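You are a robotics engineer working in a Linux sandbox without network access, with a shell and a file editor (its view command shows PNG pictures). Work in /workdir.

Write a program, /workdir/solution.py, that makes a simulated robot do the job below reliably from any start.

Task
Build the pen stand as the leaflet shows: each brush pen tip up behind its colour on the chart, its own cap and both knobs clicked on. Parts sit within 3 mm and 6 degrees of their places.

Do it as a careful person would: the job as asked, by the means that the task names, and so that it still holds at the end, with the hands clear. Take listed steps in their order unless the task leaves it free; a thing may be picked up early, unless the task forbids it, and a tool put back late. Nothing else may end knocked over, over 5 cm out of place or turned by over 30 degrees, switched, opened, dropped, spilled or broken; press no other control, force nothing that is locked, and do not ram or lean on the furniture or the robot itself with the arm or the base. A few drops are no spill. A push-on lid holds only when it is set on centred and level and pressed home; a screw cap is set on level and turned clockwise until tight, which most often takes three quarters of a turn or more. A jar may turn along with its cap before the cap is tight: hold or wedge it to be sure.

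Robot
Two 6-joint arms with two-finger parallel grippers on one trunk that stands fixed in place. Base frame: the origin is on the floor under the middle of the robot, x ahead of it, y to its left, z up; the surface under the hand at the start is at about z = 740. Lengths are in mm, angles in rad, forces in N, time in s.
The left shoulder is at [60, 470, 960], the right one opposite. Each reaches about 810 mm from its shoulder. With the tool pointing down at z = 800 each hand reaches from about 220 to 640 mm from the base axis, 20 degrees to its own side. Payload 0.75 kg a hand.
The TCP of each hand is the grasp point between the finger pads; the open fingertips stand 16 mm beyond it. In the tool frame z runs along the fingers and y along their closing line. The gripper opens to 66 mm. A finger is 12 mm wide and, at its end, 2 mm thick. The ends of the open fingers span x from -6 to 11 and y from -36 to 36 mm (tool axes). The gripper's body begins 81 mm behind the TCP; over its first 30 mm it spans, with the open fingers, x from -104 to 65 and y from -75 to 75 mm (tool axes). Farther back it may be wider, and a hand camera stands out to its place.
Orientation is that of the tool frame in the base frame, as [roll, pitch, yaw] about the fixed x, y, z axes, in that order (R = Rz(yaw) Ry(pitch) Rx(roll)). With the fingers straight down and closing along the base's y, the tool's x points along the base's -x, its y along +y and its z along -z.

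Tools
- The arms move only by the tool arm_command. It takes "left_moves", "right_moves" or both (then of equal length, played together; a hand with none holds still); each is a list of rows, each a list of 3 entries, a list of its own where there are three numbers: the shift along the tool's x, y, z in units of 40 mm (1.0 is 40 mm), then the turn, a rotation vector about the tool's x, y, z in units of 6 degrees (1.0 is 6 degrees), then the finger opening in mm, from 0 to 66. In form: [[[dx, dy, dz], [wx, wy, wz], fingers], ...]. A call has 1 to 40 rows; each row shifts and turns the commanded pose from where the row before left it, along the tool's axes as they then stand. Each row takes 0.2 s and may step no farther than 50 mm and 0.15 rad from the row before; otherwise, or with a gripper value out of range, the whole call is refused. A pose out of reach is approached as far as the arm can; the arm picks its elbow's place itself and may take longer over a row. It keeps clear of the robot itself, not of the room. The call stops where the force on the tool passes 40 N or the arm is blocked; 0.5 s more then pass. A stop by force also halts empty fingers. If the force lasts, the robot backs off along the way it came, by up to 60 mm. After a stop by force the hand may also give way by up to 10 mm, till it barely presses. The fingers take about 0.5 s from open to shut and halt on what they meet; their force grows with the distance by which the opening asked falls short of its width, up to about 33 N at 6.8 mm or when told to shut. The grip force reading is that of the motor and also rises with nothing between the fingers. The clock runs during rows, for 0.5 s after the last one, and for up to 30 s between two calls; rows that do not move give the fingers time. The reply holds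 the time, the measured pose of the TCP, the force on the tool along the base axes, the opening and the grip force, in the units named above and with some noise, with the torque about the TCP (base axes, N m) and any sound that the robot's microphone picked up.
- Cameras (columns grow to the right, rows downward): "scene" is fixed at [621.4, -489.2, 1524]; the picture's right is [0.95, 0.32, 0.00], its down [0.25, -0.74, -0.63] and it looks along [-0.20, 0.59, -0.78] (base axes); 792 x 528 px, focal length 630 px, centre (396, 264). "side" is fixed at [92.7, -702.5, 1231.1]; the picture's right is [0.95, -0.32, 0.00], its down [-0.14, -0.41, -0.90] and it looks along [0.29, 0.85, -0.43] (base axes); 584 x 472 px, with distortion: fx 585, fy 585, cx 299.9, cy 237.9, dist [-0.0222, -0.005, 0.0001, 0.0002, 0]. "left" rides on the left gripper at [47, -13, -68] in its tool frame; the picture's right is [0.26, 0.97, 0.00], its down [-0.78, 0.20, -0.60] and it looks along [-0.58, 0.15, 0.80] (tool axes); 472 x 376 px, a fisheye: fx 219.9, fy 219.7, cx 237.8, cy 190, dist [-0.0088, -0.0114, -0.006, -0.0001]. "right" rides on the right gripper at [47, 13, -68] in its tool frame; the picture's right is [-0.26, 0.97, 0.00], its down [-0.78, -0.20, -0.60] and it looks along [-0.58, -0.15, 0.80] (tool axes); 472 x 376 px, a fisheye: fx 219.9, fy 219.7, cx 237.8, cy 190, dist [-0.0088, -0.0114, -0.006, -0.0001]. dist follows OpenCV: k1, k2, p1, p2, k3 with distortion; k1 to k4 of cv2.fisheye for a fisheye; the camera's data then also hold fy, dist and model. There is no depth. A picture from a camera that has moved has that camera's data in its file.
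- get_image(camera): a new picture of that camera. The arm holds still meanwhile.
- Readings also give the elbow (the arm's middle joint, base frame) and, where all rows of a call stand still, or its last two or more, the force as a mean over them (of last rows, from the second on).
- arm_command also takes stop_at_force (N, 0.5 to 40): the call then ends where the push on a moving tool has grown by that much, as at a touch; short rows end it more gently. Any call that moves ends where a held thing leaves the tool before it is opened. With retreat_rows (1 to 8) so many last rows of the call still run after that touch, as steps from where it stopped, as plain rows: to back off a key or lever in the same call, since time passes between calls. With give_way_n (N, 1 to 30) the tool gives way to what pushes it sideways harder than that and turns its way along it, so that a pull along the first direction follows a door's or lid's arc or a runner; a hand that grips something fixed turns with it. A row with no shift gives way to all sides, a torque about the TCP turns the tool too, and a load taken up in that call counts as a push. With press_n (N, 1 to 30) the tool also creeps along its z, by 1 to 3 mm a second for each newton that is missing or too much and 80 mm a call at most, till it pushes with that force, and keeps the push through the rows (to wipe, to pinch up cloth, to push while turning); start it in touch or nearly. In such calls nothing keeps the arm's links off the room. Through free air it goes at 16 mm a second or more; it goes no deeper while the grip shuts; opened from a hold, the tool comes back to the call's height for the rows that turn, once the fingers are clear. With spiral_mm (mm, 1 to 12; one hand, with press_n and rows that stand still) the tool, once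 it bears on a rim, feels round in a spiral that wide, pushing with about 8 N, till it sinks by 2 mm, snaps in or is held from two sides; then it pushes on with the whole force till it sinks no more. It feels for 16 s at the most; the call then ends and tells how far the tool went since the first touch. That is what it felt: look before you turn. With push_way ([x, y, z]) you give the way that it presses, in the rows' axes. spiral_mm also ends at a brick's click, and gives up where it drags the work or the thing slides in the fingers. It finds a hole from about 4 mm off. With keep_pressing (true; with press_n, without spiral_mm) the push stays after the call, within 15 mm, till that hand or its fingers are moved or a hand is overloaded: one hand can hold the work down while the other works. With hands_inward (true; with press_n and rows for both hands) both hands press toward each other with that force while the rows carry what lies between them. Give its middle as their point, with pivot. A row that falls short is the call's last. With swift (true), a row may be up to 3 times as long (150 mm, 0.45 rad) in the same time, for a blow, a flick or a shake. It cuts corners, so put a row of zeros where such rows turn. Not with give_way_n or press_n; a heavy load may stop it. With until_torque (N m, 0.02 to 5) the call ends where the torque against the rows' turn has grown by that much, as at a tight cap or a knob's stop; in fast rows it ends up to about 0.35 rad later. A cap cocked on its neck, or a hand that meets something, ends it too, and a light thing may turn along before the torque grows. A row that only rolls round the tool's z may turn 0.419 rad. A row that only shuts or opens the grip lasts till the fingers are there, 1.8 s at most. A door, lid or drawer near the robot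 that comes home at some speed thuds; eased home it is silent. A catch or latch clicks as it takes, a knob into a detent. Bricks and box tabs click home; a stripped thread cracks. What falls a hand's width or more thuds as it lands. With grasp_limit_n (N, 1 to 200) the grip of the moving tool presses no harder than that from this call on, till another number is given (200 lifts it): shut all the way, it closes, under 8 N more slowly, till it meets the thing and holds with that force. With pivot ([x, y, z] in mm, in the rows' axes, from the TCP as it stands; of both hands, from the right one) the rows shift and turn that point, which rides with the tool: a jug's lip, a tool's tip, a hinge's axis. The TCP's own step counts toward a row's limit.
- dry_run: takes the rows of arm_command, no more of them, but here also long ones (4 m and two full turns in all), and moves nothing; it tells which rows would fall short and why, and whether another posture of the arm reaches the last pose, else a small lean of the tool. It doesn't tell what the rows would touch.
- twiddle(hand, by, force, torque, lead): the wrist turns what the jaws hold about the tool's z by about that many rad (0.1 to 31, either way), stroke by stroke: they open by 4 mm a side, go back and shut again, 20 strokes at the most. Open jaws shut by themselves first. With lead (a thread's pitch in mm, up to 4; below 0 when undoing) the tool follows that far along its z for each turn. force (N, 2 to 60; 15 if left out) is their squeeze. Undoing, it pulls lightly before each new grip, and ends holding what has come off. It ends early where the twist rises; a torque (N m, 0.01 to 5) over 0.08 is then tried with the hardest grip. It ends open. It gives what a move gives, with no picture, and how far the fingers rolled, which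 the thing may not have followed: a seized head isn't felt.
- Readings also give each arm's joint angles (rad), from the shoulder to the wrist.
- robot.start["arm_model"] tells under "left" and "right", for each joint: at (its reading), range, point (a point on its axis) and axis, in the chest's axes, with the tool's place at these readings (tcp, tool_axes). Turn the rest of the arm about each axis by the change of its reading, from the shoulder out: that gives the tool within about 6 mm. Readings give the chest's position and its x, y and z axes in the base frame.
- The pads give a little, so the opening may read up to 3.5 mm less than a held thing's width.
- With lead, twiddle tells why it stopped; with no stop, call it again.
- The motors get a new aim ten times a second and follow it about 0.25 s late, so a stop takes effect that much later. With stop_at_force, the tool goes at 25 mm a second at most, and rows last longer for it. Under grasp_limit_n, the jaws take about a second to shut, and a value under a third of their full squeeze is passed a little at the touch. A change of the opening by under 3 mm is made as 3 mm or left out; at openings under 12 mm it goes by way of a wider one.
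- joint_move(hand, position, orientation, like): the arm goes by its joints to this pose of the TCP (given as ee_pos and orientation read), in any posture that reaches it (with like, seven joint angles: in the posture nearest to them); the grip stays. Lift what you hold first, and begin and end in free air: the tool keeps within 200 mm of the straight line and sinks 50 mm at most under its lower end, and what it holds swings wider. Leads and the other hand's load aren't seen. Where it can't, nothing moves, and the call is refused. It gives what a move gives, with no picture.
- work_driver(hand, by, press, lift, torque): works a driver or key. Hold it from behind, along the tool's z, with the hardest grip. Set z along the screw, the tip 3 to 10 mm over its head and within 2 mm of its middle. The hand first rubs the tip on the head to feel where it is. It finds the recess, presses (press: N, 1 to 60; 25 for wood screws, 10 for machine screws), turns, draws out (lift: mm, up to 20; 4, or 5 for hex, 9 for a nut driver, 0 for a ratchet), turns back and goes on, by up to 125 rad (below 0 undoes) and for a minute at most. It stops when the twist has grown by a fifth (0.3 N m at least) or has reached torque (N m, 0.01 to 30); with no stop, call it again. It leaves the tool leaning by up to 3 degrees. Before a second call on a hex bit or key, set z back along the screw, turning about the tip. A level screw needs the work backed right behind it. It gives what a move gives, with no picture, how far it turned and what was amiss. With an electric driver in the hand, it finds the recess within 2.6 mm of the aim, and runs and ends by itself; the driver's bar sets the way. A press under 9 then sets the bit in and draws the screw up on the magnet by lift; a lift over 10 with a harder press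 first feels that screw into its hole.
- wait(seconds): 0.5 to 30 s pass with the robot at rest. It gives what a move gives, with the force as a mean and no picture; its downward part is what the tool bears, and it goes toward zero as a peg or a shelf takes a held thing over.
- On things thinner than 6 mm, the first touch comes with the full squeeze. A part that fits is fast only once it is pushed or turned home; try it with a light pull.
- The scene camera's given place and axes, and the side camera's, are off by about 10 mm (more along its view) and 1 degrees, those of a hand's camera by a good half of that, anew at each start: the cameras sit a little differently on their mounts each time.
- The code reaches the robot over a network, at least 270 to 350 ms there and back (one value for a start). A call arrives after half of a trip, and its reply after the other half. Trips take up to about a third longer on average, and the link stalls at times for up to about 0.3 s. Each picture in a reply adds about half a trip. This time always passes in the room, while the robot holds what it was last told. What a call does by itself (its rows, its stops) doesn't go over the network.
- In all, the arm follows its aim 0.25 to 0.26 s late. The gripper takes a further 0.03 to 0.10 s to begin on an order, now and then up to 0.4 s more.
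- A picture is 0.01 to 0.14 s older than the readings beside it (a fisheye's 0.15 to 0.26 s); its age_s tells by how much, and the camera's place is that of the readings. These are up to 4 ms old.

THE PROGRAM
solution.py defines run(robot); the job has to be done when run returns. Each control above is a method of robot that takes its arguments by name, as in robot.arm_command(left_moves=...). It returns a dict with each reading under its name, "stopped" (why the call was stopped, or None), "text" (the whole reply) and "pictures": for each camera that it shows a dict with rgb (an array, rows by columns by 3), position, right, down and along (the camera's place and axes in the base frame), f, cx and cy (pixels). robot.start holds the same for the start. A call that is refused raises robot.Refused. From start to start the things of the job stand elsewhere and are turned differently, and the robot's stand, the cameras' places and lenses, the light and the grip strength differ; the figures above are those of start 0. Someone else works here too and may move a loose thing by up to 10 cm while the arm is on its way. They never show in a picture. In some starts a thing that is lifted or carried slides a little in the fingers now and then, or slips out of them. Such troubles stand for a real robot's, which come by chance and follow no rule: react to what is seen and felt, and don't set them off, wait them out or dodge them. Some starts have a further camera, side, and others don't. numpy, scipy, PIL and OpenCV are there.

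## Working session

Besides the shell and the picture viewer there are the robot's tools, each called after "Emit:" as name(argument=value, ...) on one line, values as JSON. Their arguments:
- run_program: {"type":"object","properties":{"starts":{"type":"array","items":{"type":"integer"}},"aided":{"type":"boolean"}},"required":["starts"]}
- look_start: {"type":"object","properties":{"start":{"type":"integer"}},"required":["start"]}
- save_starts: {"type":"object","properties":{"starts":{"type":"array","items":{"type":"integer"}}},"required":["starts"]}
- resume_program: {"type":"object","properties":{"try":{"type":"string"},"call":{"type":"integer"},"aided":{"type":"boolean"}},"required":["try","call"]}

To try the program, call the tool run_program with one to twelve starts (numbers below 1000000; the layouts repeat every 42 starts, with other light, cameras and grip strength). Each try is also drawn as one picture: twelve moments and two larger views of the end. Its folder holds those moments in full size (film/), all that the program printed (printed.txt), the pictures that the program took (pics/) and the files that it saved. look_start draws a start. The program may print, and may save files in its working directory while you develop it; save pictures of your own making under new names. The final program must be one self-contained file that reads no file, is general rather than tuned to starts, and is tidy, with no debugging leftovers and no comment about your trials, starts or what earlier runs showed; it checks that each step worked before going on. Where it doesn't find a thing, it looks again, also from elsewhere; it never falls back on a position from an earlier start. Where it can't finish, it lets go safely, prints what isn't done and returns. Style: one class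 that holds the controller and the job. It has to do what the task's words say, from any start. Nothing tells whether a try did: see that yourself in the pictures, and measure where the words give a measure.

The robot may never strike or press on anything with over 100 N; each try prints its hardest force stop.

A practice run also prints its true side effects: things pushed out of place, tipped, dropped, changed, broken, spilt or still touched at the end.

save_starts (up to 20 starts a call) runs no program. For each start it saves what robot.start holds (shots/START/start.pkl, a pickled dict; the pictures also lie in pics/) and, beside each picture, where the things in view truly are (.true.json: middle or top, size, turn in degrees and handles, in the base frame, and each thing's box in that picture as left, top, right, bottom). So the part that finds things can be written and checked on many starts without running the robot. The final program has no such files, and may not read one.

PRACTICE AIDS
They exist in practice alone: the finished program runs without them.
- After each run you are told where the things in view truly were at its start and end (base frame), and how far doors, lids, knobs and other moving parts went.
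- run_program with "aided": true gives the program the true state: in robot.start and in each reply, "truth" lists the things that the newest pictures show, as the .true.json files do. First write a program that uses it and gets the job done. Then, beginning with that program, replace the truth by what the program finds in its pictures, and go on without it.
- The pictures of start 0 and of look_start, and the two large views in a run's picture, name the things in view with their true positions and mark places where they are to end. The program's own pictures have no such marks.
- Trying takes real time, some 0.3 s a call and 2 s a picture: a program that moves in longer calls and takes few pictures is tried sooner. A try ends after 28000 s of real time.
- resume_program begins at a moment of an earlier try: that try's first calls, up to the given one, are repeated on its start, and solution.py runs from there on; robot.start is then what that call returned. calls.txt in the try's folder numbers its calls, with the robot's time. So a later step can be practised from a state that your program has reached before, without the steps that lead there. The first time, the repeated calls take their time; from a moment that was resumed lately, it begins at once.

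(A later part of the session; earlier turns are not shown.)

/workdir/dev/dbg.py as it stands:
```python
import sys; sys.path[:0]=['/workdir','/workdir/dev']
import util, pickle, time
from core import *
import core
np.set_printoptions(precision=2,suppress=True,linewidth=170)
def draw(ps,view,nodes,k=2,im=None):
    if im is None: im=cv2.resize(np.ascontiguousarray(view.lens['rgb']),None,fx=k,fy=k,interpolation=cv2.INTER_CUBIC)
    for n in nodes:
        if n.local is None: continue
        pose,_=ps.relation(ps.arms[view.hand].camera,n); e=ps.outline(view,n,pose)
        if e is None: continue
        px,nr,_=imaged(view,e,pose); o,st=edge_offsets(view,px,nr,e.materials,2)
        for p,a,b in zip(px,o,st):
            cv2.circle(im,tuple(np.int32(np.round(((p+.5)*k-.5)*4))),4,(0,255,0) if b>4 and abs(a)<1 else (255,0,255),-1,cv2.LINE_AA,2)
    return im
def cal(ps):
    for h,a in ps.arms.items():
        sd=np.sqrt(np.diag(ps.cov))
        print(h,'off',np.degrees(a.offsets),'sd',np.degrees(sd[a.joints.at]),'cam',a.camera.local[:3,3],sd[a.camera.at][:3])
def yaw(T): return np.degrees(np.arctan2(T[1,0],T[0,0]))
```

```bash
cd /workdir; cat src/a_geometry* src/b_shapes*
```

```text
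"""Builds the pen stand with two arms, guided by the two hand cameras.

Models of the parts are fitted to the edges in the pictures. One Kalman filter
holds the places of all parts along with the errors of the joints and of the
camera mounts, so the robot calibrates itself while it works. Lengths are in mm,
poses are 4 x 4 matrices, and a small motion is a shift followed by a rotation
vector, both in the axes of the thing that moves.
"""
from contextlib import suppress
from functools import lru_cache
from itertools import product
from types import SimpleNamespace

import cv2
import numpy as np
from numpy import radians
from numpy.linalg import inv, norm
from scipy.linalg import block_diag
from scipy.optimize import lsq_linear
from scipy.spatial import ConvexHull
from scipy.spatial.transform import Rotation

TABLE = 740.0
HANDS = ("left", "right")
OTHER = {"left": "right", "right": "left"}
SIDE = {"left": -1.0, "right": 1.0}
OPEN = 66.0


class Record(SimpleNamespace):
    """A bag of values that equals only itself."""
    __eq__, __ne__, __hash__ = object.__eq__, object.__ne__, object.__hash__


class Trouble(Exception):
    """A step did not work out."""


class Lost(Trouble):
    """A part is not where it was thought to be."""

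    def __init__(self, part):
        super().__init__(f"the {part.name} is not where it should be")
        self.part = part


class Blocked(Trouble):
    """A hand has met something on its way."""

    def __init__(self, hand):
        super().__init__(f"the {hand} hand has met something")
        self.hand = hand


# ---------------------------------------------------------------- poses

def frame(axes=np.eye(3), origin=(0, 0, 0)):
    pose = np.eye(4)
    pose[:3, :3], pose[:3, 3] = axes, origin
    return pose


def shift(x=0.0, y=0.0, z=0.0):
    return frame(origin=(x, y, z))


def turn(axis, angle):
    i, j = {"x": (1, 2), "y": (2, 0), "z": (0, 1)}[axis]
    pose = np.eye(4)
    pose[i, i] = pose[j, j] = np.cos(angle)
    pose[j, i], pose[i, j] = np.sin(angle), -np.sin(angle)
    return pose


def motion(step):
    return frame(cv2.Rodrigues(np.array(step[3:], float))[0], step[:3])


def between(a, b):
    """The motion that takes pose a to pose b."""
    step = inv(a) @ b
    return np.r_[step[:3, 3], Rotation.from_matrix(step[:3, :3]).as_rotvec()]


def adjoint(pose):
    """Carries a small motion from the axes of a pose to those it is given in."""
    x, y, z = pose[:3, 3]
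    out = block_diag(pose[:3, :3], pose[:3, :3])
    out[:3, 3:] = np.array([[0, -z, y], [z, 0, -x], [-y, x, 0]]) @ pose[:3, :3]
    return out


def apply(pose, points):
    return np.asarray(points) @ pose[:3, :3].T + pose[:3, 3]


def unit(vectors):
    return vectors / (norm(vectors, axis=-1, keepdims=True) + 1e-12)


def spread(mm, degrees):
    """Standard deviations of a pose, one or three for the shift and for the turn."""
    return np.r_[np.ones(3) * mm, np.ones(3) * radians(degrees)]


# ---------------------------------------------------------------- the arms

UPPER_ARM, FOREARM, WRIST_TO_TCP, ELBOW_BEND = 305.9, 300.0, 199.7, 0.197
LOWEST = np.array([-3.0, -1.75, 0.1, -2.9, 0.25, -2.9])
HIGHEST = np.array([3.0, 1.19, 3.0, 2.9, 2.1, 2.9])
LIMITS = np.array([[-3.04, -1.8, 0.49, -3.04, -1.8, -3.04], [3.04, 1.225, 3.1, 3.04, 2.19, 3.04]])
REACH = 596.0
STIFFNESS = 1000 * np.array([280, 280, 220, 120, 140, 100])  # N mm per rad


def shoulder(hand):
    return np.array([60.0, -470.0 * SIDE[hand], 960.0])


def links(hand, q):
    """The frames at the six joints, and the tool's pose."""
    side = SIDE[hand]
    steps = (shift(*shoulder(hand)) @ turn("z", side * q[0]),
             turn("y", q[1] + ELBOW_BEND),
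             shift(z=UPPER_ARM) @ turn("y", q[2] - ELBOW_BEND),
             shift(z=FOREARM) @ turn("z", side * q[3]),
             turn("y", q[4]), turn("z", side * q[5]), shift(z=WRIST_TO_TCP))
    frames = [steps[0]]
    for step in steps[1:]:
        frames.append(frames[-1] @ step)
    return frames


def forward(hand, q):
    return links(hand, q)[-1]


def jacobian(hand, q):
    """The tool's small motion for a turn of each joint."""
    *joints, tool = links(hand, q)
    up, across = np.array([0, 0, 0, 0, 0, SIDE[hand]]), np.array([0, 0, 0, 0, 1, 0])
    back = inv(tool)
    return np.array([adjoint(back @ joint) @ axis for joint, axis in
                     zip(joints, (up, across, across, up, across, up))]).T


def inverse(hand, tool, reach=REACH):
    """Joint angles for a pose of the tool, or None if there are none."""
    side = SIDE[hand]
    x, y, z = wrist = tool[:3, 3] - WRIST_TO_TCP * tool[:3, 2] - shoulder(hand)
    span = norm(wrist)
    if not 170 < span < reach:
        return None
    heading, pitch = np.arctan2(y, x), np.arctan2(np.hypot(x, y), z)
    excess = UPPER_ARM ** 2 - FOREARM ** 2
    upper = pitch - np.arccos((span ** 2 + excess) / (2 * UPPER_ARM * span)) - ELBOW_BEND
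    lower = pitch + np.arccos((span ** 2 - excess) / (2 * FOREARM * span))
    m = (turn("z", heading) @ turn("y", lower)).T @ tool
    q = np.array([side * heading, upper, lower - upper, side * np.arctan2(m[1, 2], m[0, 2]),
                  np.arccos(np.clip(m[2, 2], -1, 1)), side * np.arctan2(m[2, 1], -m[2, 0])])
    slack = 0.1 * (reach > REACH)
    return q if (q > LOWEST - slack).all() and (q < HIGHEST + slack).all() else None


def approach(hand, q, tool):
    """Joint angles near q that bring the tool to a pose near its own, as far as they can."""
    weights = 1 / spread(1, 0.5)
    for _ in range(4):
        slopes = np.r_[jacobian(hand, q) * weights[:, None], 5.5 * np.eye(6)]
        wanted = np.r_[between(forward(hand, q), tool) * weights, np.zeros(6)]
        room = np.clip(LIMITS[0] - q, -0.1, -1e-6), np.clip(LIMITS[1] - q, 1e-6, 0.1)
        q = q + lsq_linear(slopes, wanted, room, method="bvls").x
    return q


def play(hand, q):
    """Where the joints come to rest from their aim after turning forward, and backward."""
    frames = links(hand, q)
    load = np.hypot(*(np.mean([frames[k][:2, 3] for k in (2, 3, 6)], 0) - shoulder(hand)[:2]))
    sag = radians([0, load / 340 - 0.6, 0, 0, 0.15, 0])
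    friction = radians([0.12, load / 690 + 0.22, 0.36, 0.12, 0.15, 0.12])
    return np.array([sag - friction, sag + friction])


def pointing(heading, lean, roll=0.0):
    """The tool leaning from straight down toward a heading, all in degrees."""
    return (turn("z", radians(heading)) @ turn("y", radians(180 - lean))
            @ turn("z", radians(roll)))


def rest_posture(hand):
    return inverse(hand, shift(340, -330 * SIDE[hand], 1000) @ pointing(0, 10))


def subdivided(hand, a, b, pace):
    """Postures from after a up to b, no farther apart than one row may step."""
    probes = [forward(hand, q) for q in np.linspace(a, b, 5)]
    steps = np.array([between(*pair) for pair in zip(probes, probes[1:])])
    count = max(4 * norm(steps[:, :3], axis=1).max() / pace, abs(b - a).max() / 0.18,
                4 * norm(steps[:, 3:], axis=1).max() / 0.125)
    return np.linspace(a, b, int(count) + 2)[1:]


# ---------------------------------------------------------------- materials

COLOURS = ("red", "orange", "yellow", "green", "blue", "purple", "pink")
PAINT = {"red": (215, 45, 40), "orange": (240, 135, 40), "yellow": (240, 215, 55),
         "green": (60, 165, 65), "blue": (40, 100, 205), "purple": (130, 55, 185),
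         "pink": (240, 125, 185)}

# For each material, the mix of red, green and blue that drops across its outline.
TINT = {name: unit(np.array(rgb) - np.mean(rgb)) for name, rgb in PAINT.items()}
TINT.update(cream=np.array([0.5, 0.4, 0.1]), tan=np.array([0.7, 0.0, -0.9]),
            white=np.array([0.0, 0.3, 0.7]), black=np.array([-1.0, -0.2, 0.5]),
            dark=np.array([-0.5, -0.3, -0.2]), facet=np.array([0.5, 0.4, 0.1]),
            card=np.array([0.5, 0.4, 0.1]))
# Other materials are also told by any change of colour, as shade may darken them.
BY_TINT_ALONE = ("cream", "dark", "facet")
# Edges that are often faint: of white, and between two faces of one material.
FAINT = ("white", "facet")

# Least and greatest hue in degrees and least and greatest saturation: first as the
# material is, then as it comes out where the picture is overexposed.
HUES = {"red": ((-9, 8, 0.5, 1), (-10, 8, 0.32, 1)),
        "orange": ((19, 36, 0.62, 1), (36, 52, 0.24, 1)),
        "yellow": ((48, 64, 0.5, 1), (58, 70, 0.25, 1)),
        "green": ((105, 145, 0.35, 1), (105, 140, 0.3, 1)),
        "blue": ((205, 232, 0.45, 1), (190, 230, 0.35, 1)),
        "purple": ((255, 288, 0.35, 1), (258, 295, 0.3, 1)),
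        "pink": ((308, 340, 0.25, 0.6), (293, 335, 0.14, 0.6)),
        "tan": ((27, 44, 0.33, 0.62), (32, 65, 0.16, 0.55)),
        "brown": ((10, 27, 0.25, 0.62), (15, 30, 0.2, 0.4))}


# ---------------------------------------------------------------- shapes

def oblong(x0, x1, y0, y1, z):
    return np.array([(x0, y0, z), (x1, y0, z), (x1, y1, z), (x0, y1, z)], float)


def ring(radius, z, count=10):
    angles = np.arange(count) * 2 * np.pi / count
    return np.c_[radius * np.cos(angles), radius * np.sin(angles), np.full(count, z)]


def block(x0, x1, y0, y1, z0, z1):
    return oblong(x0, x1, y0, y1, z0), oblong(x0, x1, y0, y1, z1)


def drum(radius, z0, z1, top_radius=None):
    return ring(1.03 * radius, z0), ring(1.03 * (top_radius or radius), z1)


def solid(*pieces, pitch=7.0):
    """Convex pieces, each between two polygons, as planes and as points on their edges."""
    planes, cloud = [], []
    for low, high in pieces:
        planes.append(np.unique(ConvexHull(np.r_[low, high]).equations.round(4), axis=0))
        for a, b in zip(np.r_[low, low, high],
                        np.r_[high, np.roll(low, 1, 0), np.roll(high, 1, 0)]):
            cloud.append(np.linspace(a, b, int(norm(b - a) / pitch) + 1, endpoint=False))
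    return Record(planes=planes, cloud=np.unique(np.vstack(cloud), axis=0))


def gather(posed):
    """Joins (solid, pose) pairs into one solid with its planes in one table."""
    planes, cloud = [], []
    for body, pose in posed:
        back = inv(pose)
        planes += [piece @ back for piece in body.planes]
        cloud.append(apply(pose, body.cloud))
    return Record(planes=planes, cloud=np.vstack(cloud), table=np.vstack(planes),
                  starts=np.cumsum([0] + [len(piece) for piece in planes[:-1]]))


def distance(points, body):
    """How far each point at least lies from a gathered solid; below 0 inside."""
    heights = np.float32(body.table) @ np.float32(np.c_[points, np.ones(len(points))].T)
    ends = np.r_[body.starts[1:], len(heights)]
    return np.min([heights[a:b].max(0) for a, b in zip(body.starts, ends)], 0)


def hidden(eye, points, body):
    """Which points a gathered solid hides from the eye."""
    rays = points - eye
    rays *= 1 - 2.5 / norm(rays, axis=1, keepdims=True)
    height = (body.table @ np.r_[eye, 1])[:, None]
    slope = body.table[:, :3] @ rays.T + 1e-9
    crossing = -height / slope
    enter = np.maximum.reduceat(np.where(slope < 0, crossing, 0), body.starts)
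    leave = np.minimum.reduceat(np.where(slope > 0, crossing, 1), body.starts)
    return (np.maximum(enter, 0) < np.minimum(leave, 1)).any(0)


def line(a, b, outward, material, pitch=2.5):
    """Samples of an edge: points, tangents, the way out of the material, the material."""
    a, b = np.array(a, float), np.array(b, float)
    count = int(np.clip(norm(b - a) / pitch, 1, 36))
    points = a + (b - a) * (np.arange(count)[:, None] + 0.5) / count
    return points, np.tile(unit(b - a), (count, 1)), np.tile(outward, (count, 1)), material


def hole(x, y, z, radius):
    inward = -ring(1, 0, 16)
    return (x, y, z) - radius * inward, np.cross((0, 0, 1), inward), inward, "cream"


def turned_edges(profile, eye):
    """What shows of a turned part: its outline and the borders of its colours."""
    faces = [(np.array(a[:2], float), np.array(b[:2], float), a[2])
             for a, b in zip(profile, profile[1:])]
    around, up = ring(1, 0, 36), np.array([0.0, 0, 1])
    ways = [unit(b - a) for a, b, _ in faces]
    seen = [way[1] * (around @ eye - a[0]) - way[0] * (eye[2] - a[1]) > 0
            for way, (a, _, _) in zip(ways, faces)]
    edges = []
    for k, (a, b, material) in enumerate(faces):
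        dr, dz = ways[k]
        cosine = (a[0] + dr * (eye[2] - a[1]) / max(dz, 1e-6)) / np.hypot(*eye[:2])
        if abs(cosine) < 1 and norm(b - a) > 3 and material:
            for angle in np.arctan2(eye[1], eye[0]) + np.arccos(cosine) * np.array([-1, 1]):
                out = np.array([np.cos(angle), np.sin(angle), 0])
                edges.append(line(a[0] * out + a[1] * up, b[0] * out + b[1] * up,
                                  dz * out - dr * up, material, 2.0))
        for step, (radius, z) in ((-1, a), (1, b)):
            if radius > 3 and material:
                j = k + step
                convex = step * (dr * ways[j][1] - dz * ways[j][0]) > 0
                border = material in COLOURS and faces[j][2] != material
                out = around[seen[k] & np.where(seen[j], border, convex and bool(faces[j][2]))]
                edges.append((radius * out + z * up, np.cross(up, out),
                              step * (dr * out + dz * up), material))
    return edges


def turned(profile, *pieces, **more):
    """A round part. Its profile lists (radius, height, material up to the next entry)."""
    return Record(edges=lambda eye: turned_edges(profile, eye), solid=solid(*pieces),
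                  round=True, **more)


def plate(length, width, low, high, material, marks, **more):
    """A flat part, seen by the outline of its top and by the marks on that."""
    corners = oblong(-length / 2, length / 2, -width / 2, width / 2, high)

    def edges(eye):
        found = list(marks)
        for a, b in zip(corners, np.roll(corners, -1, 0)):
            way = unit(b - a)
            out = np.cross(way, (0, 0, 1))
            found.append(line(a + 5 * way, b - 5 * way, out,
                              "facet" if out @ (eye - a) > 0 else material, 5.0))
        return found if eye[2] > high + 10 else []

    body = solid(block(-length / 2, length / 2, -width / 2, width / 2, low, high))
    return Record(edges=edges, solid=body, round=False, **more)


def chart_edges(eye):
    y, card = 1.5 * np.sign(eye[1]), "card" if eye[1] > 40 else "cream"
    found = [line((-109, -y, 40), (109, -y, 40), (0, -y, 1), card, 5.0)]
    found += [line((x, y, 15), (x, y, 38), (x, 0, 0), card) for x in (-112, 112)]
    for x, colour in zip(PEN_X, COLOURS if y < 0 else ()):
        for s in (-1, 1):
            found += [line((x - 9, y, 26 + 9 * s), (x + 9, y, 26 + 9 * s), (0, 0, s), colour, 4),
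                      line((x + 12 * s, y, 20), (x + 12 * s, y, 32), (s, 0, 0), colour, 4)]
    return found


def spots(material, weight, points):
    """Points that tell a part by showing a material (weight above 0) or not showing it."""
    return material, weight, np.array(points, float)


def grips(width, places, leans, depths=(4, 10)):
    """Poses of the tool on a part: at places (x, z, cost), leaning from its upright."""
    return [Record(pose=shift(x, 0, z) @ pointing(0, lean, roll) @ shift(-2.5, 0, -depth),
                   width=width, slack=0, cost=cost + 0.05 * depth + (lean / 75) ** 2 + roll / 400)
            for (x, z, cost), lean, roll, depth in product(places, leans, (0, 180), depths)]


def nudges(height):
    """Poses of the tool with the lowest corner of its shut fingertips on top of a part."""
    return [Record(pose=shift(z=height) @ pointing(0, lean, roll) @ shift(-corner, 0, -15),
                   width=0, slack=0, cost=(lean / 50) ** 2 + roll / 400)
            for lean in range(10, 80, 10) for roll, corner in ((0, 7), (180, 0))]


def laid_down(middle, radius, yaws):
    return [turn("z", radians(yaw)) @ shift(-middle, 0, radius) @ LYING for yaw in yaws]


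def column(z0, z1, count=4):
    return np.linspace((0, 0, z0), (0, 0, z1), count)


def sleeve(radius, z0, z1):
    return np.vstack([ring(radius, z, 4) for z in np.linspace(z0, z1, 3)])


# The foot's frame lies in the middle of its top: x along the holes, the slot toward -y.
PEN_X = 32.0 * np.arange(-3, 4)
PILLAR_X = (-130.0, 130.0)
ROW_Y, SLOT_Y = 8.0, -26.0
HOLE_DEPTH, PEG_LENGTH, DECK_Z, DECK_THICKNESS, CAP_Z = 14.0, 12.0, 40.0, 8.0, 96.0
LYING = turn("y", np.pi / 2)

FOOT = plate(
    294, 76, -24, 0, "cream",
    [hole(x, ROW_Y, 0, 7.5) for x in PEN_X] + [hole(x, ROW_Y, 0, 5) for x in PILLAR_X]
    + [line((-110, SLOT_Y + 1.8 * s, 0), (110, SLOT_Y + 1.8 * s, 0), (0, -s, 0), "cream", 8)
       for s in (-1, 1)],
    spots=[spots("cream", 1, [(x, y, 0) for x in 32 * np.arange(-3.5, 4) for y in (-12, 8, 30)]
                 + [(x, y, 0) for x in (-141, 141) for y in (-28, -10, 28)]),
           spots("cream", -0.5, [(x, ROW_Y, 0) for x in (*PEN_X, *PILLAR_X)]),
           spots("cream", -0.5, [(x, y, 0) for x in (-154, 154) for y in (-25, 0, 25)]
                 + [(x, y, 0) for x in PEN_X for y in (-45, 45)])],
    rests=[shift(z=24)], rack=None)
DECK = plate(
    290, 32, 0, 8, "tan",
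    [hole(x, 0, 8, 7.6) for x in PEN_X] + [hole(x, 0, 8, 4.4) for x in PILLAR_X],
    spots=[spots("tan", 1, [(x, y, 8) for x in (*32 * np.arange(-3.5, 4), -140, 140)
                            for y in (-10, 0, 10)]),
           spots("tan", -0.5, [(x, y, 8) for x in PEN_X for y in (-26, 26)]),
           spots("tan", -0.5, [(x, 0, 8) for x in (*PEN_X, -154, 154, -160, 160)])],
    rests=[shift(z=12), shift()], stopovers=[], entry=19.5, rims=[19.5], home=3, snap=False, pecks=1,
    hangs=[shift(z=19.5)] + [shift(z=10) @ turn("y", tilt) for tilt in (-0.075, 0.075)],
    rack=solid(block(-82, -68, -25, 25, -12, 0), block(68, 82, -25, 25, -12, 0),
               block(-68, 68, -8, 8, -12, 0)),
    grips=grips(32, [(x, 4, (x / 70) ** 2) for x in (0, -25, 25, -50, 50, -102, 102)],
                range(-54, 55, 9), (4, 9)))
CHART = Record(
    edges=chart_edges, solid=solid(block(-112, 112, -1.5, 1.5, 0, 40)), round=False,
    spots=[spots(colour, 1 / 7, [(x + dx, -1.5, 26) for dx in (-6, 0, 6)])
           for x, colour in zip(PEN_X, COLOURS)],
    rests=[shift(z=5)], stopovers=[], entry=6, rims=[6], home=3, snap=False, pecks=1,
    hangs=[shift(z=7) @ turn("y", tilt) for tilt in (-0.063, 0.063)],
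    rack=solid(block(-119, 119, -17, 17, -5, 11)),
    grips=grips(3, [(x, z, (100 - abs(x)) / 15 + (z - 27) / 10)
                    for x in (-100, 100, -80, 80, -55, 55, -28, 28, 0) for z in (27, 31, 35)],
                range(-48, 49, 8), (9,)))
PILLAR = turned(
    [(0, 0, "tan"), (4.6, 0, "tan"), (4.6, 12, "tan"), (9, 12, "tan"), (9, 52, "tan"),
     (4, 52, "tan"), (4, 69.5, None), (2.5, 71.5, None), (0, 71.5, None)],
    drum(4.6, 0, 12), drum(9, 12, 52), drum(4, 52, 71.5),
    spots=[spots("tan", 1, column(14, 62, 5)), spots("tan", -1, sleeve(19, 16, 60))],
    rests=[shift(), shift(z=9) @ LYING], entry=12, rims=[12], home=0.5, snap=False,
    pecks=0, rack=None, hangs=[shift(z=12)],
    stopovers=[shift()] + laid_down(35, 9, (-90, 90, 180)),
    grips=grips(18, [(0, 26, 0), (0, 31, 0.5), (0, 37, 1.5), (0, 45, 3)],
                (0, 15, 27, 38, 48, 56, 64, 76, 90))
    + grips(18, [(0, 22, 1), (0, 30, 0)], (110, 125, 140), (8,))
    + grips(18, [(0, 48, 5)], (42, 48, 52, 56, 60, 64), (10,)))
KNOB = turned(
    [(0, 0, "black"), (9.5, 0, "black"), (9.5, 13, "black"), (8.4, 16, "black"),
     (5.5, 18, "black"), (0, 18, None)], drum(9.5, 0, 18),
    spots=[spots("black", 1, np.r_[ring(5, 6, 4), ring(4, 12, 4)]),
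           spots("black", -1, ring(18, 9, 8)), spots("brown", 0.4, ring(19, 0, 8))],
    rests=[shift(z=16), shift(), shift(z=9.5) @ LYING], entry=12, rims=[11], home=6,
    snap=True, pecks=2, stopovers=[shift()], hangs=[shift(z=11)], rack=None, nudges=nudges(18),
    grips=grips(19, [(0, 9, 0)], (0, 15, 25, 35, 43, 50), (7, 10)))
PEN = {colour: turned(
    [(0, 0, colour), (6, 0, colour), (7, 1, colour), (7, 13, "white"), (7, 85, colour),
     (7, 112, "white"), (5.8, 112, "white"), (5.8, 119, "white"), (2.5, 128, colour),
     (0.5, 137, colour), (0, 137, None)], drum(7, 0, 112), drum(5.8, 112, 137, 1.5),
    spots=[spots(colour, 0.6, column(89, 108)), spots(colour, 0.4, column(4, 9, 2)),
           spots(colour, -0.6, column(25, 73)), spots(colour, -0.4, sleeve(15, 90, 108))],
    rests=[shift(z=18.5) @ LYING, shift(z=7) @ LYING], entry=62, rims=[62, 14], home=3,
    snap=False, pecks=2, stopovers=laid_down(68, 7, (-50, 0, 50)), hangs=[shift(z=14)],
    rack=solid(block(12.5, 18.5, -22, 22, 10, 106), block(0, 18.5, -22, 22, 10, 27),
               block(0, 18.5, -22, 22, 88, 107)),
    grips=grips(14, [(0, 36, 0.3), (0, 56, 0), (0, 75, 0.2), (0, 81, 0.2), (0, 100, 0)],
                (20, 33, 45, 53, 60, 68, 78, 90, 105, 120), (7, 11))) for colour in COLOURS}
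CAP = {colour: turned(
    [(0, 0, colour), (8.5, 0, colour), (7.9, 36, colour), (0, 36, None)], drum(8.5, 0, 36, 7.9),
    spots=[spots(colour, 1, column(5, 31)), spots(colour, -0.6, sleeve(17, 6, 30)),
           spots(colour, -0.4, [(0, 0, -12), (0, 0, 48)])],
    rests=[shift(z=10), shift(), shift(z=18.5) @ LYING, shift(z=8.5) @ LYING], entry=25,
    rims=[8], home=8, snap=True, pecks=1, rack=None, nudges=nudges(36), hangs=[shift(z=8)],
    stopovers=[shift()] + laid_down(18, 8.3, (0, 55, -55, 180)),
    grips=grips(17, [(0, 24, 0), (0, 30, 0.2)], (0, 15, 27, 38, 48, 56, 64, 76, 90), (6, 10))
    + grips(17, [(0, 5, 2), (0, 11, 1), (0, 17, 0.5)], (64, 76, 90), (5, 10))
    + grips(17, [(0, 11, 0)], (110, 122, 132, 142, 155), (7, 11)))
    for colour in COLOURS}
CAP_REVERSED = shift(z=36) @ turn("x", np.pi)
PEG = solid(block(-20, 20, -21, 21, 0, 10), drum(5.5, 10, 23))
STAND = solid(block(-300, 182, -700, 700, 600, 843), block(-60, 140, 390, 550, 843, 1010),
              block(-60, 140, -550, -390, 843, 1010), pitch=25)
KNOB_RACK = solid(block(-27, 87, -57, 57, -16, 0))
# The chart goes in with either lower corner first, short of the slot's end. It is let go
# with that corner halfway in, and leaning off the deck, which leaves room for a finger.
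CHART_ENTRIES = [shift(end * 108.5, 0, HOLE_DEPTH) @ turn("x", radians(3)) @ shift(z=-6)
                 @ turn("y", end * radians(slope)) @ shift(-end * 112)
                 for end, slope in product((-1, 1), (2.5, 10, 18))]


@lru_cache(maxsize=None)
def gripper(opening, whole=True, fingers=True):
    """The solid of a hand in its tool frame, with or without its body and its fingers."""
    sections = [oblong(-1.5, 8.5, 0, 2, 15), oblong(-18, 17.6, 4, 21.7, -30),
                oblong(-30, 28, 7, 34, -62)]
    pieces = []
    for side in (-1, 1):
        cuts = [(section + (0, opening / 2, 0)) * (1, side, 1) for section in sections]
        pieces += zip(cuts, cuts[1:])
    reach = opening / 2 + 34
    body = (block(-30, 27, -reach, reach, -80, -62), block(-37, 32, -75, 75, -110, -79),
            block(-110, -37, -28, 28, -140, -92), block(32, 63, -28, 28, -105, -70),
            block(-40, 35, -38, 38, -225, -110))
    return solid(*pieces * fingers, *body * whole, pitch=10.0 if whole else 4.0)


def finger_edges(opening):
    """The sharp edges of a hand's own fingers, as its camera sees them."""
    found = []
    for side in (-1, 1):
        def at(x, y, z):
            return x, side * (opening / 2 + y), z
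        found += [line(at(8.7, 2.3, 14), at(16.5, 19.5, -25), (0, side, 0), "dark", 1.5),
                  line(at(-1.8, -0.07, 13.6), at(-21.3, 5.47, -40), (0, -side, 0), "dark", 2),
                  line(at(-0.5, -0.15, 14.65), at(7.5, -0.06, 14.87), (0, -side, 0), "dark", 1)]
    return found


def clearance(body, pose, scene):
    """The gap between a gathered solid at a pose and a gathered scene with the table."""
    cloud = apply(pose, body.cloud)
    low, high = cloud.min(0) - 30, cloud.max(0) + 30
    near = scene.cloud[((scene.cloud > low) & (scene.cloud < high)).all(1)]
    gap = min(cloud[:, 2].min() - TABLE, distance(cloud, scene).min())
    return min(gap, distance(apply(inv(pose), near), body).min(initial=30))


def resting_error(shape, pose, mm, degrees, unevenness=0.4):
    """How far a part that rests on something may be off a pose, in its own axes."""
    if abs(pose[2, 2]) > 0.8:
        return spread((mm, mm, unevenness),
                      (unevenness, unevenness, 0 if shape.round else degrees / 2))
    return spread((unevenness, 1.5 * mm, mm), (1.5 * degrees, unevenness, 0))
```

```bash
cd /workdir; cat src/e_motion* src/g_plan*
```

```text
    # ------------------------------------------------------------ moving

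    def order(self, hand, aims, pace=35.0, **options):
        """Leads the motors' aim through joint angles. Gives why it stopped, if it did."""
        arm = self.arms[hand]
        rows, trail = [], [arm.aim]
        for aim in aims:
            for q in subdivided(hand, trail[-1], aim, pace):
                step = between(forward(hand, trail[-1]), forward(hand, q))
                rows.append([list(step[:3] / 40), list(np.degrees(step[3:]) / 6), arm.opening])
                trail.append(q)
        for first in range(0, len(rows), 40):
            self.reading = self.robot.arm_command(**{hand + "_moves": rows[first:first + 40]},
                                                  **options)
            self.adopt(self.reading)
            self.clicked |= any(sound in str(self.reading.get("heard")) for sound in ("snap", "click"))
            if self.reading["stopped"] or "press_n" in options:
                arm.aim, arm.more_play = arm.q, 0.5 * arm.more_play
                return self.reading["stopped"]
        arm.aim = trail[-1]
        return None

    def aims(self, hand, path):
        """Aims past each of these true joint angles by what sag and friction take.

        Also gives the way that each joint turns last.
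        """
        arm = self.arms[hand]
        q, aims, way = arm.q, [], np.zeros(6)
        for goal in path:
            change, q = goal - arm.offsets - q, goal - arm.offsets
            way = np.where(abs(change) > 0.0005, np.sign(change), way)
            ahead, back = play(hand, q) + arm.more_play
            aims.append(q - np.select([way > 0, way < 0], [ahead, back], (ahead + back) / 2))
        return aims, way

    def follow(self, hand, path, pace=35.0, learn=False):
        """Goes through true joint angles, and may learn from where the arm comes to rest."""
        arm = self.arms[hand]
        aims, way = self.aims(hand, path)
        if self.order(hand, aims + aims[-1:], pace):
            raise Lost(arm.holds) if arm.holds and not self.gripping(hand) else Blocked(hand)
        if learn:
            gains = np.where([way > 0, way < 0], 0.45, 0.2) * abs(way)
            arm.more_play += gains * np.clip(self.posture(hand) - path[-1], -0.015, 0.015)
        else:
            arm.more_play *= 0.8 if pace > 20 else 1

    def posture(self, hand):
        return self.arms[hand].q + self.arms[hand].offsets

    def glide(self, hand, goal, pace=10.0, learn=True):
        """Takes the tool straight to a pose."""
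        tool = self.arms[hand].tool
        start, path = self.pose(tool), [self.posture(hand)]
        step = between(start, goal)
        count = int(max(abs(step / spread(pace, 3)))) + 1
        for k in range(1, count + 1):
            path.append(approach(hand, path[-1], start @ motion(step * k / count) @ inv(tool.local)))
        self.follow(hand, path[1:], 1.3 * pace + 8, learn)

    def steer(self, hand, node, goal, tolerance):
        """Brings the tool, or what it holds, to a pose. Gives by how much it is still off."""
        off = between(goal, self.pose(node))
        stalls = 0
        for _ in range(7):
            if (abs(off) < tolerance).all() or stalls > 6:
                break
            self.glide(hand, goal @ self.relation(node, self.arms[hand].tool)[0], 6)
            last, off = off, between(goal, self.pose(node))
            stalls += norm(off[:3]) * (norm((off - last)[:3]) < max(0.6, norm(off[:3]) / 3))
        return off

    def pressing(self, hand, force):
        """The aim past where the soft joints are that presses down, and what friction adds."""
        arm, q = self.arms[hand], self.posture(hand)
        torques = jacobian(hand, q)[:3].T @ forward(hand, q)[2, :3] * -force
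        ahead, back = play(hand, q) + arm.more_play
        return (arm.q - (ahead + back) / 2 + torques / STIFFNESS,
                np.tanh(torques / 500) * (back - ahead) / 2)

    def push(self, hand, force):
        """Presses straight down on what the tool touches."""
        slack, full = self.pressing(hand, 0)[0], sum(self.pressing(hand, force))
        self.order(hand, [*np.linspace(slack, full, 7), full, full,
                          *np.linspace(full, slack, 4)[:3]])
        self.order(hand, [self.pressing(hand, 3)[0]] * 2)

    def set_fingers(self, hand, opening, squeeze=200):
        arm = self.arms[hand]
        arm.opening = float(opening)
        self.order(hand, [arm.aim + 1e-5] * 4, grasp_limit_n=squeeze)

    def anchor(self, hand):
        """Gives the motors a known aim again: where the arm is."""
        arm = self.arms[hand]
        tool, arm.aim = forward(hand, arm.q), arm.q
        self.reading = self.robot.joint_move(
            hand=hand, position=tool[:3, 3].tolist(), like=np.insert(arm.q, 2, 0).tolist(),
            orientation=Rotation.from_matrix(tool[:3, :3]).as_euler("xyz").tolist())
        self.adopt(self.reading)

    def surroundings(self, hand, but=()):
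        """All that a hand and its load must keep off."""
        arm = self.arms[hand]
        return gather(self.solids(but=[arm.tool, arm.holds, *but]) + self.furniture)

    def moving_solid(self, hand):
        arm = self.arms[hand]
        load = [(arm.holds.shape.solid, arm.holds.local)] if arm.holds else []
        return gather([(gripper(round(max(arm.width, arm.opening))), np.eye(4))] + load)

    def raised(self, hand, q, height):
        """A posture with the tool higher up, and drawn in where the reach ends."""
        tool = shift(z=height) @ forward(hand, q)
        wrist = apply(tool, (0, 0, -WRIST_TO_TCP)) - shoulder(hand)
        flat = np.hypot(*wrist[:2])
        room = np.sqrt(max((REACH - 10) ** 2 - wrist[2] ** 2, 0))
        higher = inverse(hand, shift(*wrist[:2] * min(room / flat - 1, 0)) @ tool)
        if higher is None or abs(higher - q).max() > 1:
            return q - (0, height / 500, 0, 0, 0, 0)
        return higher

    def route(self, hand, goal):
        """A way through joint angles that keeps off everything, or None."""
        start, body, scene = self.posture(hand), self.moving_solid(hand), self.surroundings(hand)
        ends = [forward(hand, q) for q in (start, goal)]
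        near = [clearance(body, end, scene) - 1.5 for end in ends]

        @lru_cache(maxsize=None)
        def margin(a, b):
            """The least gap along a leg, but for the stretches that leave a tight end."""
            least = np.inf
            for q in subdivided(hand, np.array(a), np.array(b), 18):
                tool = forward(hand, q)
                gap = clearance(body, tool, scene)
                if gap < min(there + max(0.1, 0.1 - there / 40) * norm((tool - end)[:3, 3])
                             for there, end in zip(near, ends)):
                    least = min(least, gap)
                if least < 4:
                    break
            return least

        ladders = [[q] + [self.raised(hand, q, height) for height in (40, 90, 160, 240)]
                   for q in (start, goal)]
        rungs = sorted(product(range(5), repeat=2), key=sum)
        for needed, detour, (up, down) in product((18, 10, 4), ([], [rest_posture(hand)]), rungs):
            path = ladders[0][:up + 1] + detour + ladders[1][down::-1]
            if all(margin(tuple(a), tuple(b)) >= needed for a, b in zip(path, path[1:])):
                return [q for last, q in zip(path, path[1:]) if abs(q - last).max() > 1e-4]
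        return None

    def travel(self, hand, goal):
        """Goes to a posture through free air, after the other hand has made way if need be."""
        path = self.route(hand, goal)
        if path is None and abs(self.posture(OTHER[hand]) - rest_posture(OTHER[hand])).max() > 0.1:
            aside = self.route(OTHER[hand], rest_posture(OTHER[hand]))
            if aside:
                self.follow(OTHER[hand], aside)
                path = self.route(hand, goal)
        if path is None:
            raise Trouble(f"no free way for the {hand} hand")
        if path:
            self.follow(hand, path)
        if self.strayed(hand, goal) > 1:
            self.anchor(hand)
            self.follow(hand, [goal], 12, learn=True)
            if self.strayed(hand, goal) > 2:
                self.anchor(hand)
                raise Blocked(hand)

    def strayed(self, hand, goal):
        """How far an arm is off a posture, against what friction may account for."""
        off = between(forward(hand, goal), forward(hand, self.posture(hand)))
        return max(norm(off[:3]) / 14, norm(off[3:]) / radians(3))

    def rise(self, hand, least):
        """Lifts a hand by at least so much, and till it and its load are above the racks."""
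        tool = self.pose(self.arms[hand].tool)
        lowest = apply(tool, self.moving_solid(hand).cloud)[:, 2].min()
        self.glide(hand, shift(z=max(least, TABLE + 45 - lowest)) @ tool, learn=False)

    def rest(self, hand):
        if abs(self.posture(hand) - rest_posture(hand)).max() > 0.1:
            self.travel(hand, rest_posture(hand))

    # ------------------------------------------------------------ choosing where to look from

    def gaze(self, hand, point, heading, lean, roll, reach):
        """The tool's pose that has a point this far off, in the free part of the picture."""
        ahead = apply(self.arms[hand].camera.local, reach * unit(np.array([0, -0.4, 1])))
        return shift(*point) @ pointing(heading, lean, roll) @ shift(*-ahead)

    def vantage(self, hand, point, nodes, doubt, reaches, rolls=(0,), keep_off=(),
                limit=np.inf):
        """The posture from which a picture of these nodes leaves the least doubt, or None."""
        arm, belief, start = self.arms[hand], self.belief(), self.posture(hand)
        body = self.moving_solid(hand)
        scene = gather([(self.surroundings(hand), np.eye(4)), *keep_off])
        view = Record(hand=hand, lens=self.lenses[hand], rgb=self.lenses[hand]["rgb"])
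        toward = np.degrees(np.arctan2(*(point - shoulder(hand))[1::-1]))
        best, least = None, limit
        for swing, lean, roll in product(range(-90, 91, 30), (10, 30, 48, 64), rolls):
            for reach in reaches:
                tool = self.gaze(hand, point, toward + swing, lean, roll, reach)
                q = inverse(hand, tool)
                if (q is not None and apply(tool, body.cloud)[:, 2].min() > TABLE + 55
                        and clearance(body, tool, scene) > 22):
                    break
            else:
                continue
            self.suppose(hand, q - arm.offsets)
            for node in nodes:
                pose, rows = self.relation(arm.camera, node)
                edges = self.outline(view, node, pose)
                if edges:
                    design = design_matrix(edges, *imaged(view, edges, pose))
                    self.narrow(rows, information(design, 0.5 * edges.worth))
            cost = doubt() + 0.08 * abs(q - start).max()
            self.believe(belief)
            if cost < least:
                best, least = q, cost
        return best

    # ------------------------------------------------------------ planning

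    def station(self, shape, pose, entry=0.0, tilts=(0,), spins=None):
        """A place for a part, with the turns from there that serve as well."""
        angles = range(0, 360, 15 if shape.round else 180 if shape is DECK else 360)
        spins = spins or [turn("z", radians(angle)) for angle in angles]
        return Record(pose=pose, on_foot=inv(self.pose(self.foot)) @ pose, entry=entry, holds={},
                      shape=shape, turns=list(product(spins, tilts)))

    @staticmethod
    def too_low(station, grip_pose):
        """Whether the fingers on a pillar would reach the foot before its shoulder does."""
        return (station.shape is PILLAR and station.entry and station.pose[2, 2] > 0.9
                and apply(grip_pose, gripper(18, False).cloud)[:, 2].min() < PEG_LENGTH + 0.5)

    def holds(self, station, hand, grip):
        """The ways for a hand to have a grip on a part at a station, the handiest first."""
        if (hand, grip) not in station.holds:
            found = station.holds[hand, grip] = []
            for spin, tilt in () if self.too_low(station, grip.pose) else station.turns:
                tool = station.pose @ spin @ grip.pose
                if tilt:
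                    pivot = frame(station.pose[:3, :3], apply(tool, (0, 0, 10)))
                    tool = pivot @ turn("x", radians(tilt)) @ inv(pivot) @ tool
                handy = tool[2, 2] < 0.1 + grip.slack / 10 and spin[2, 0] * grip.pose[0, 3] <= 0
                q = inverse(hand, tool, REACH + grip.slack) if handy else None
                if q is not None:
                    # The straighter the elbow, the less steady the aim.
                    cost = (0.11 / np.sin((q[2] - ELBOW_BEND) / 2) ** 2 + np.exp((0.4 - q[4]) / 0.15)
                            + np.exp((q[4] - 2.1) / 0.1) + np.exp((q[1] - 1.21) / 0.008)
                            + 0.1 * (q[3] ** 2 + q[5] ** 2)
                            + (1 + tool[2, 2]) + tilt ** 2 / 40 + (spin[2, 0] / 0.08) ** 2)
                    cost += sum(5 * np.exp(-norm(between(failed.tool, tool) / spread(40, 25)) ** 2)
                                for failed in self.shunned if failed.hand == hand)
                    found.append(Record(hand=hand, grip=grip, station=station, spin=spin,
                                        tool=tool, q=q, cost=cost, gape=None,
                                        on_part=inv(station.pose) @ tool))
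            found.sort(key=lambda hold: hold.cost)
        return station.holds[hand, grip]

    @staticmethod
    def backed_off(tool, way):
        """The tool's pose on its way from a hold: back along its fingers and upward."""
        return shift(*way * unit((0, 0, 0.6) - tool[:3, 2])) @ tool

    def check_room(self, hold, scene):
        """Chooses how wide the fingers open for a hold, and adds what tightness costs."""
        grip, entry = hold.grip, hold.station.entry
        tools = [hold.tool, self.backed_off(hold.tool, 15), self.backed_off(hold.tool, 55),
                 shift(z=entry / 2 + 8) @ hold.tool, shift(z=entry + 25) @ hold.tool]
        hold.gape, cost = 0, np.inf
        postures = [inverse(hold.hand, tool, REACH + 4 + grip.slack) for tool in tools]
        if all(q is not None and abs(q - hold.q).max() < 1.2 for q in postures):
            body = gather([(gripper(grip.width + 8, fingers=False), np.eye(4))])
            room = min(clearance(body, tool, scene) for tool in tools)
            for gape in (16, 10, 6) if room > 4 - grip.slack else ():
                fingers = gather([(gripper(grip.width + gape, False), np.eye(4))])
                gap = min(clearance(fingers, tool, scene) for tool in tools)
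                price = 6 / gape + np.exp((8 - room) / 4) + 1.5 * np.exp(-gap / 1.2)
                if gap > -1 - grip.slack and price < cost:
                    hold.gape, cost = gape, price
        hold.cost += cost

    def best_hold(self, station, hand, grip, scene, limit):
        best = None
        for hold in self.holds(station, hand, grip):
            if hold.gape is None and hold.cost < limit:
                self.check_room(hold, scene)
            if hold.cost < limit:
                best, limit = hold, hold.cost
        return best

    def best_leg(self, stations, options, scene):
        """The hand and grip that best serve at all these stations: their cost, and the holds."""
        bounds = [(grip.cost + sum(min((hold.cost for hold in self.holds(station, hand, grip)),
                                       default=np.inf) for station in stations), hand, grip)
                  for hand, grip in options]
        best, limit = [], 40.0
        for bound, hand, grip in sorted(bounds, key=lambda entry: entry[0]):
            holds, cost = [], grip.cost
            for station in stations if bound < limit else ():
                hold = self.best_hold(station, hand, grip, scene, limit - cost)
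                if not hold:
                    break
                holds, cost = holds + [hold], cost + hold.cost
            if len(holds) == len(stations):
                best, limit = holds, cost
        return (limit if best else np.inf), best

    def as_held(self, hand):
        arm = self.arms[hand]
        return [(hand, Record(pose=inv(arm.holds.local), width=arm.grip.width, cost=0, slack=3))]

    def stopovers(self, part, scene):
        """Places between the arms where a part can wait for another grip, with what that costs."""
        stops = [(station, 4) for station in self.free_places(part.shape, part.shape.stopovers, scene)]
        if part in self.pillars:
            holes = [self.pose(self.foot) @ shift(x, ROW_Y, -PEG_LENGTH) for x in PEN_X[1::2]]
            return ([(self.station(PILLAR, hole, PEG_LENGTH), 4) for hole in holes]
                    + [(station, 12) for station, _ in stops])
        return stops

    def free_places(self, shape, rests, scene):
        """Stations on the bare table before the foot, for each of these ways to rest there."""
        x, y = self.foot.local[:2, 3]
        spots = np.array(list(product(x + np.arange(-220, -50, 12), y + np.arange(-270, 100, 12),
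                                      [TABLE + 4])))
        stations = []
        for rest in rests:
            body = apply(rest, shape.solid.cloud)[::9] * (1, 1, 0)
            room = np.min([np.minimum(distance(spots + at, scene), 30) for at in body], 0)
            room[spots[:, 0] + body[:, 0].min() < x - 235] = 0
            worth = room - 0.1 * np.hypot(spots[:, 0] - 200, 1.5 * spots[:, 1])
            for _ in range(2 if len(rests) > 1 else 3):
                if (room > 12).any():
                    spot = spots[np.argmax(np.where(room > 12, worth, -np.inf))]
                    stations.append(self.station(shape, shift(*spot[:2], TABLE) @ rest))
                    room[norm(spots - spot, axis=1) < 60] = 0
        return stations

    def obstacles(self, part):
        tools = [arm.tool for arm in self.arms.values()]
        return gather(self.solids(but=[part, *tools]) + self.furniture)

    def plan(self, part, goal):
        """The next hold on a part's way to a goal: to take it or, if it is held, to put it."""
        scene, anyhow = self.obstacles(part), list(product(HANDS, part.shape.grips))
        start, choices = [], [anyhow]
        if self.holder(part):
            choices = [self.as_held(self.holder(part))]
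        else:
            tilts = (0, -4, 4, -8, 8, -13, 13, -18, 18) if part is self.chart else (0,)
            lift = max(12, part.shape.entry * (part.parent is self.foot))
            start = [self.station(part.shape, self.pose(part), lift, tilts)]
            choices.append([(hand, Record(**{**vars(grip), "slack": 2})) for hand, grip in anyhow])
        for options in choices:
            least, best = self.best_leg(start + [goal], options, scene)
            for stop, toll in self.stopovers(part, scene) if least > 14 else ():
                if toll + 4 > least:
                    break
                cost, holds = self.best_leg(start + [stop], options, scene)
                if cost + toll < least:
                    cost += toll + min(self.best_leg([stop, goal], anyhow, scene)[0], 50)
                    if cost < least:
                        least, best = cost, holds
            if best:
                return best[0]
        raise Trouble(f"no grip takes the {part.name} to its place")
```

```bash
cd /workdir; cat dev/tap.py; cat dev/sum.sh; cat dev/handover.txt | head -80
```

```text
import sys; sys.path[:0]=['/workdir','/workdir/dev']
import pickle, time, traceback
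from dbg import *
import ctypes,resource
cv2.setNumThreads(1)
    L=ctypes.CDLL(l); (getattr(L,'scipy_openblas_set_num_threads64_',None) or L.scipy_openblas_set_num_threads)(1)
class Tap:
    def __init__(s,robot): s.robot=robot; s.start=robot.start; s.Refused=robot.Refused; s.log=[]; s.n=0; s.spent=0
    def __getattr__(s,name):
        def call(**kw):
            t=time.time(); r=getattr(s.robot,name)(**kw); s.n+=1; s.spent+=time.time()-t
            c=dict(r)
            if c.get('pictures'): c['pictures']={k:{**p,'rgb':s.store(p['rgb'])} for k,p in c['pictures'].items()}
            s.log.append((name,kw,c)); return r
        return call
    def store(s,rgb):
        b=cv2.imencode('.png',rgb)[1]
        with open('pics.bin','ab') as F: a=F.tell(); F.write(b.tobytes())
        return [a,len(b)]
    def dump(s,**more): pickle.dump(dict(start=s.start,log=s.log,**more),open('log.pkl','wb'))
def load(run):
    D=pickle.load(open(f'/workdir/runs/{run}/log.pkl','rb'))
    for n,k,r in D['log']:
        for p in (r.get('pictures') or {}).values():
            if isinstance(p['rgb'],list): p['rgb']=np.memmap(f'/workdir/runs/{run}/pics.bin','u1','r',p['rgb'][0],p['rgb'][1])
    return D
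def unpack(r):
    r=dict(r)
    if r.get('pictures'): r['pictures']={k:{**p,'rgb':cv2.imdecode(p['rgb'],1)} for k,p in r['pictures'].items()}
    return r
class Replay:
    class Refused(Exception): pass
    def __init__(s,D): s.start=D['start']; s.log=D['log']; s.n=0
    def __getattr__(s,name):
        def call(**kw):
            if s.n>=len(s.log): raise EOFError
            n,k,r=s.log[s.n]; s.n+=1
            assert n==name,(s.n,n,name)
            return unpack(r)
        return call
#!/bin/bash
for d in /workdir/runs/$1_*; do echo "== $(basename $d) done $(grep -c '=== done' $d/notes.txt) felt $(grep -c felt $d/notes.txt) push $(grep -c '] push' $d/notes.txt)"; grep -E "TROU|found| find|odds|TEXT" $d/notes.txt | grep -v -E "heard: (snap|click)'\]|first touch" | cut -c1-${2:-130} | head -${3:-14}; done
    def handover(self, part, start, goal, scene, hands):
        """The best two legs that pass a part from hand to hand in the air, or None."""
        best, least = None, np.inf
        for giver, heading, slope in product(hands, (60, 90, 120), (0, 35)):
            pose = (shift(330, 40 * SIDE[giver], 970) @ turn("z", radians(heading * SIDE[giver]))
                    @ turn("y", radians(90 - slope)) @ shift(z=-68))
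            aloft = self.station(part.shape, pose, aloft=True)
            pairs = product(self.legs(start, aloft, part.shape, scene, [giver], 1.5),
                            self.legs(aloft, goal, part.shape, scene, [OTHER[giver]], 1.5))
            for first, second in sorted(pairs, key=lambda pair: pair[0].cost + pair[1].cost):
                if first.cost + second.cost < least:
                    giving = gather([(gripper(first.put.grip.width + 16), first.put.tool)])
                    taking = gather([(gripper(second.take.grip.width + 16), np.eye(4))])
                    gap = min(clearance(taking, self.backed_off(second.take, way), giving)
                              for way in (0, 40))
                    cost = first.cost + second.cost + np.exp((25 - gap) / 6)
                    if gap > 15 and cost < least:
                        best, least = [first, second], cost
        return best
```

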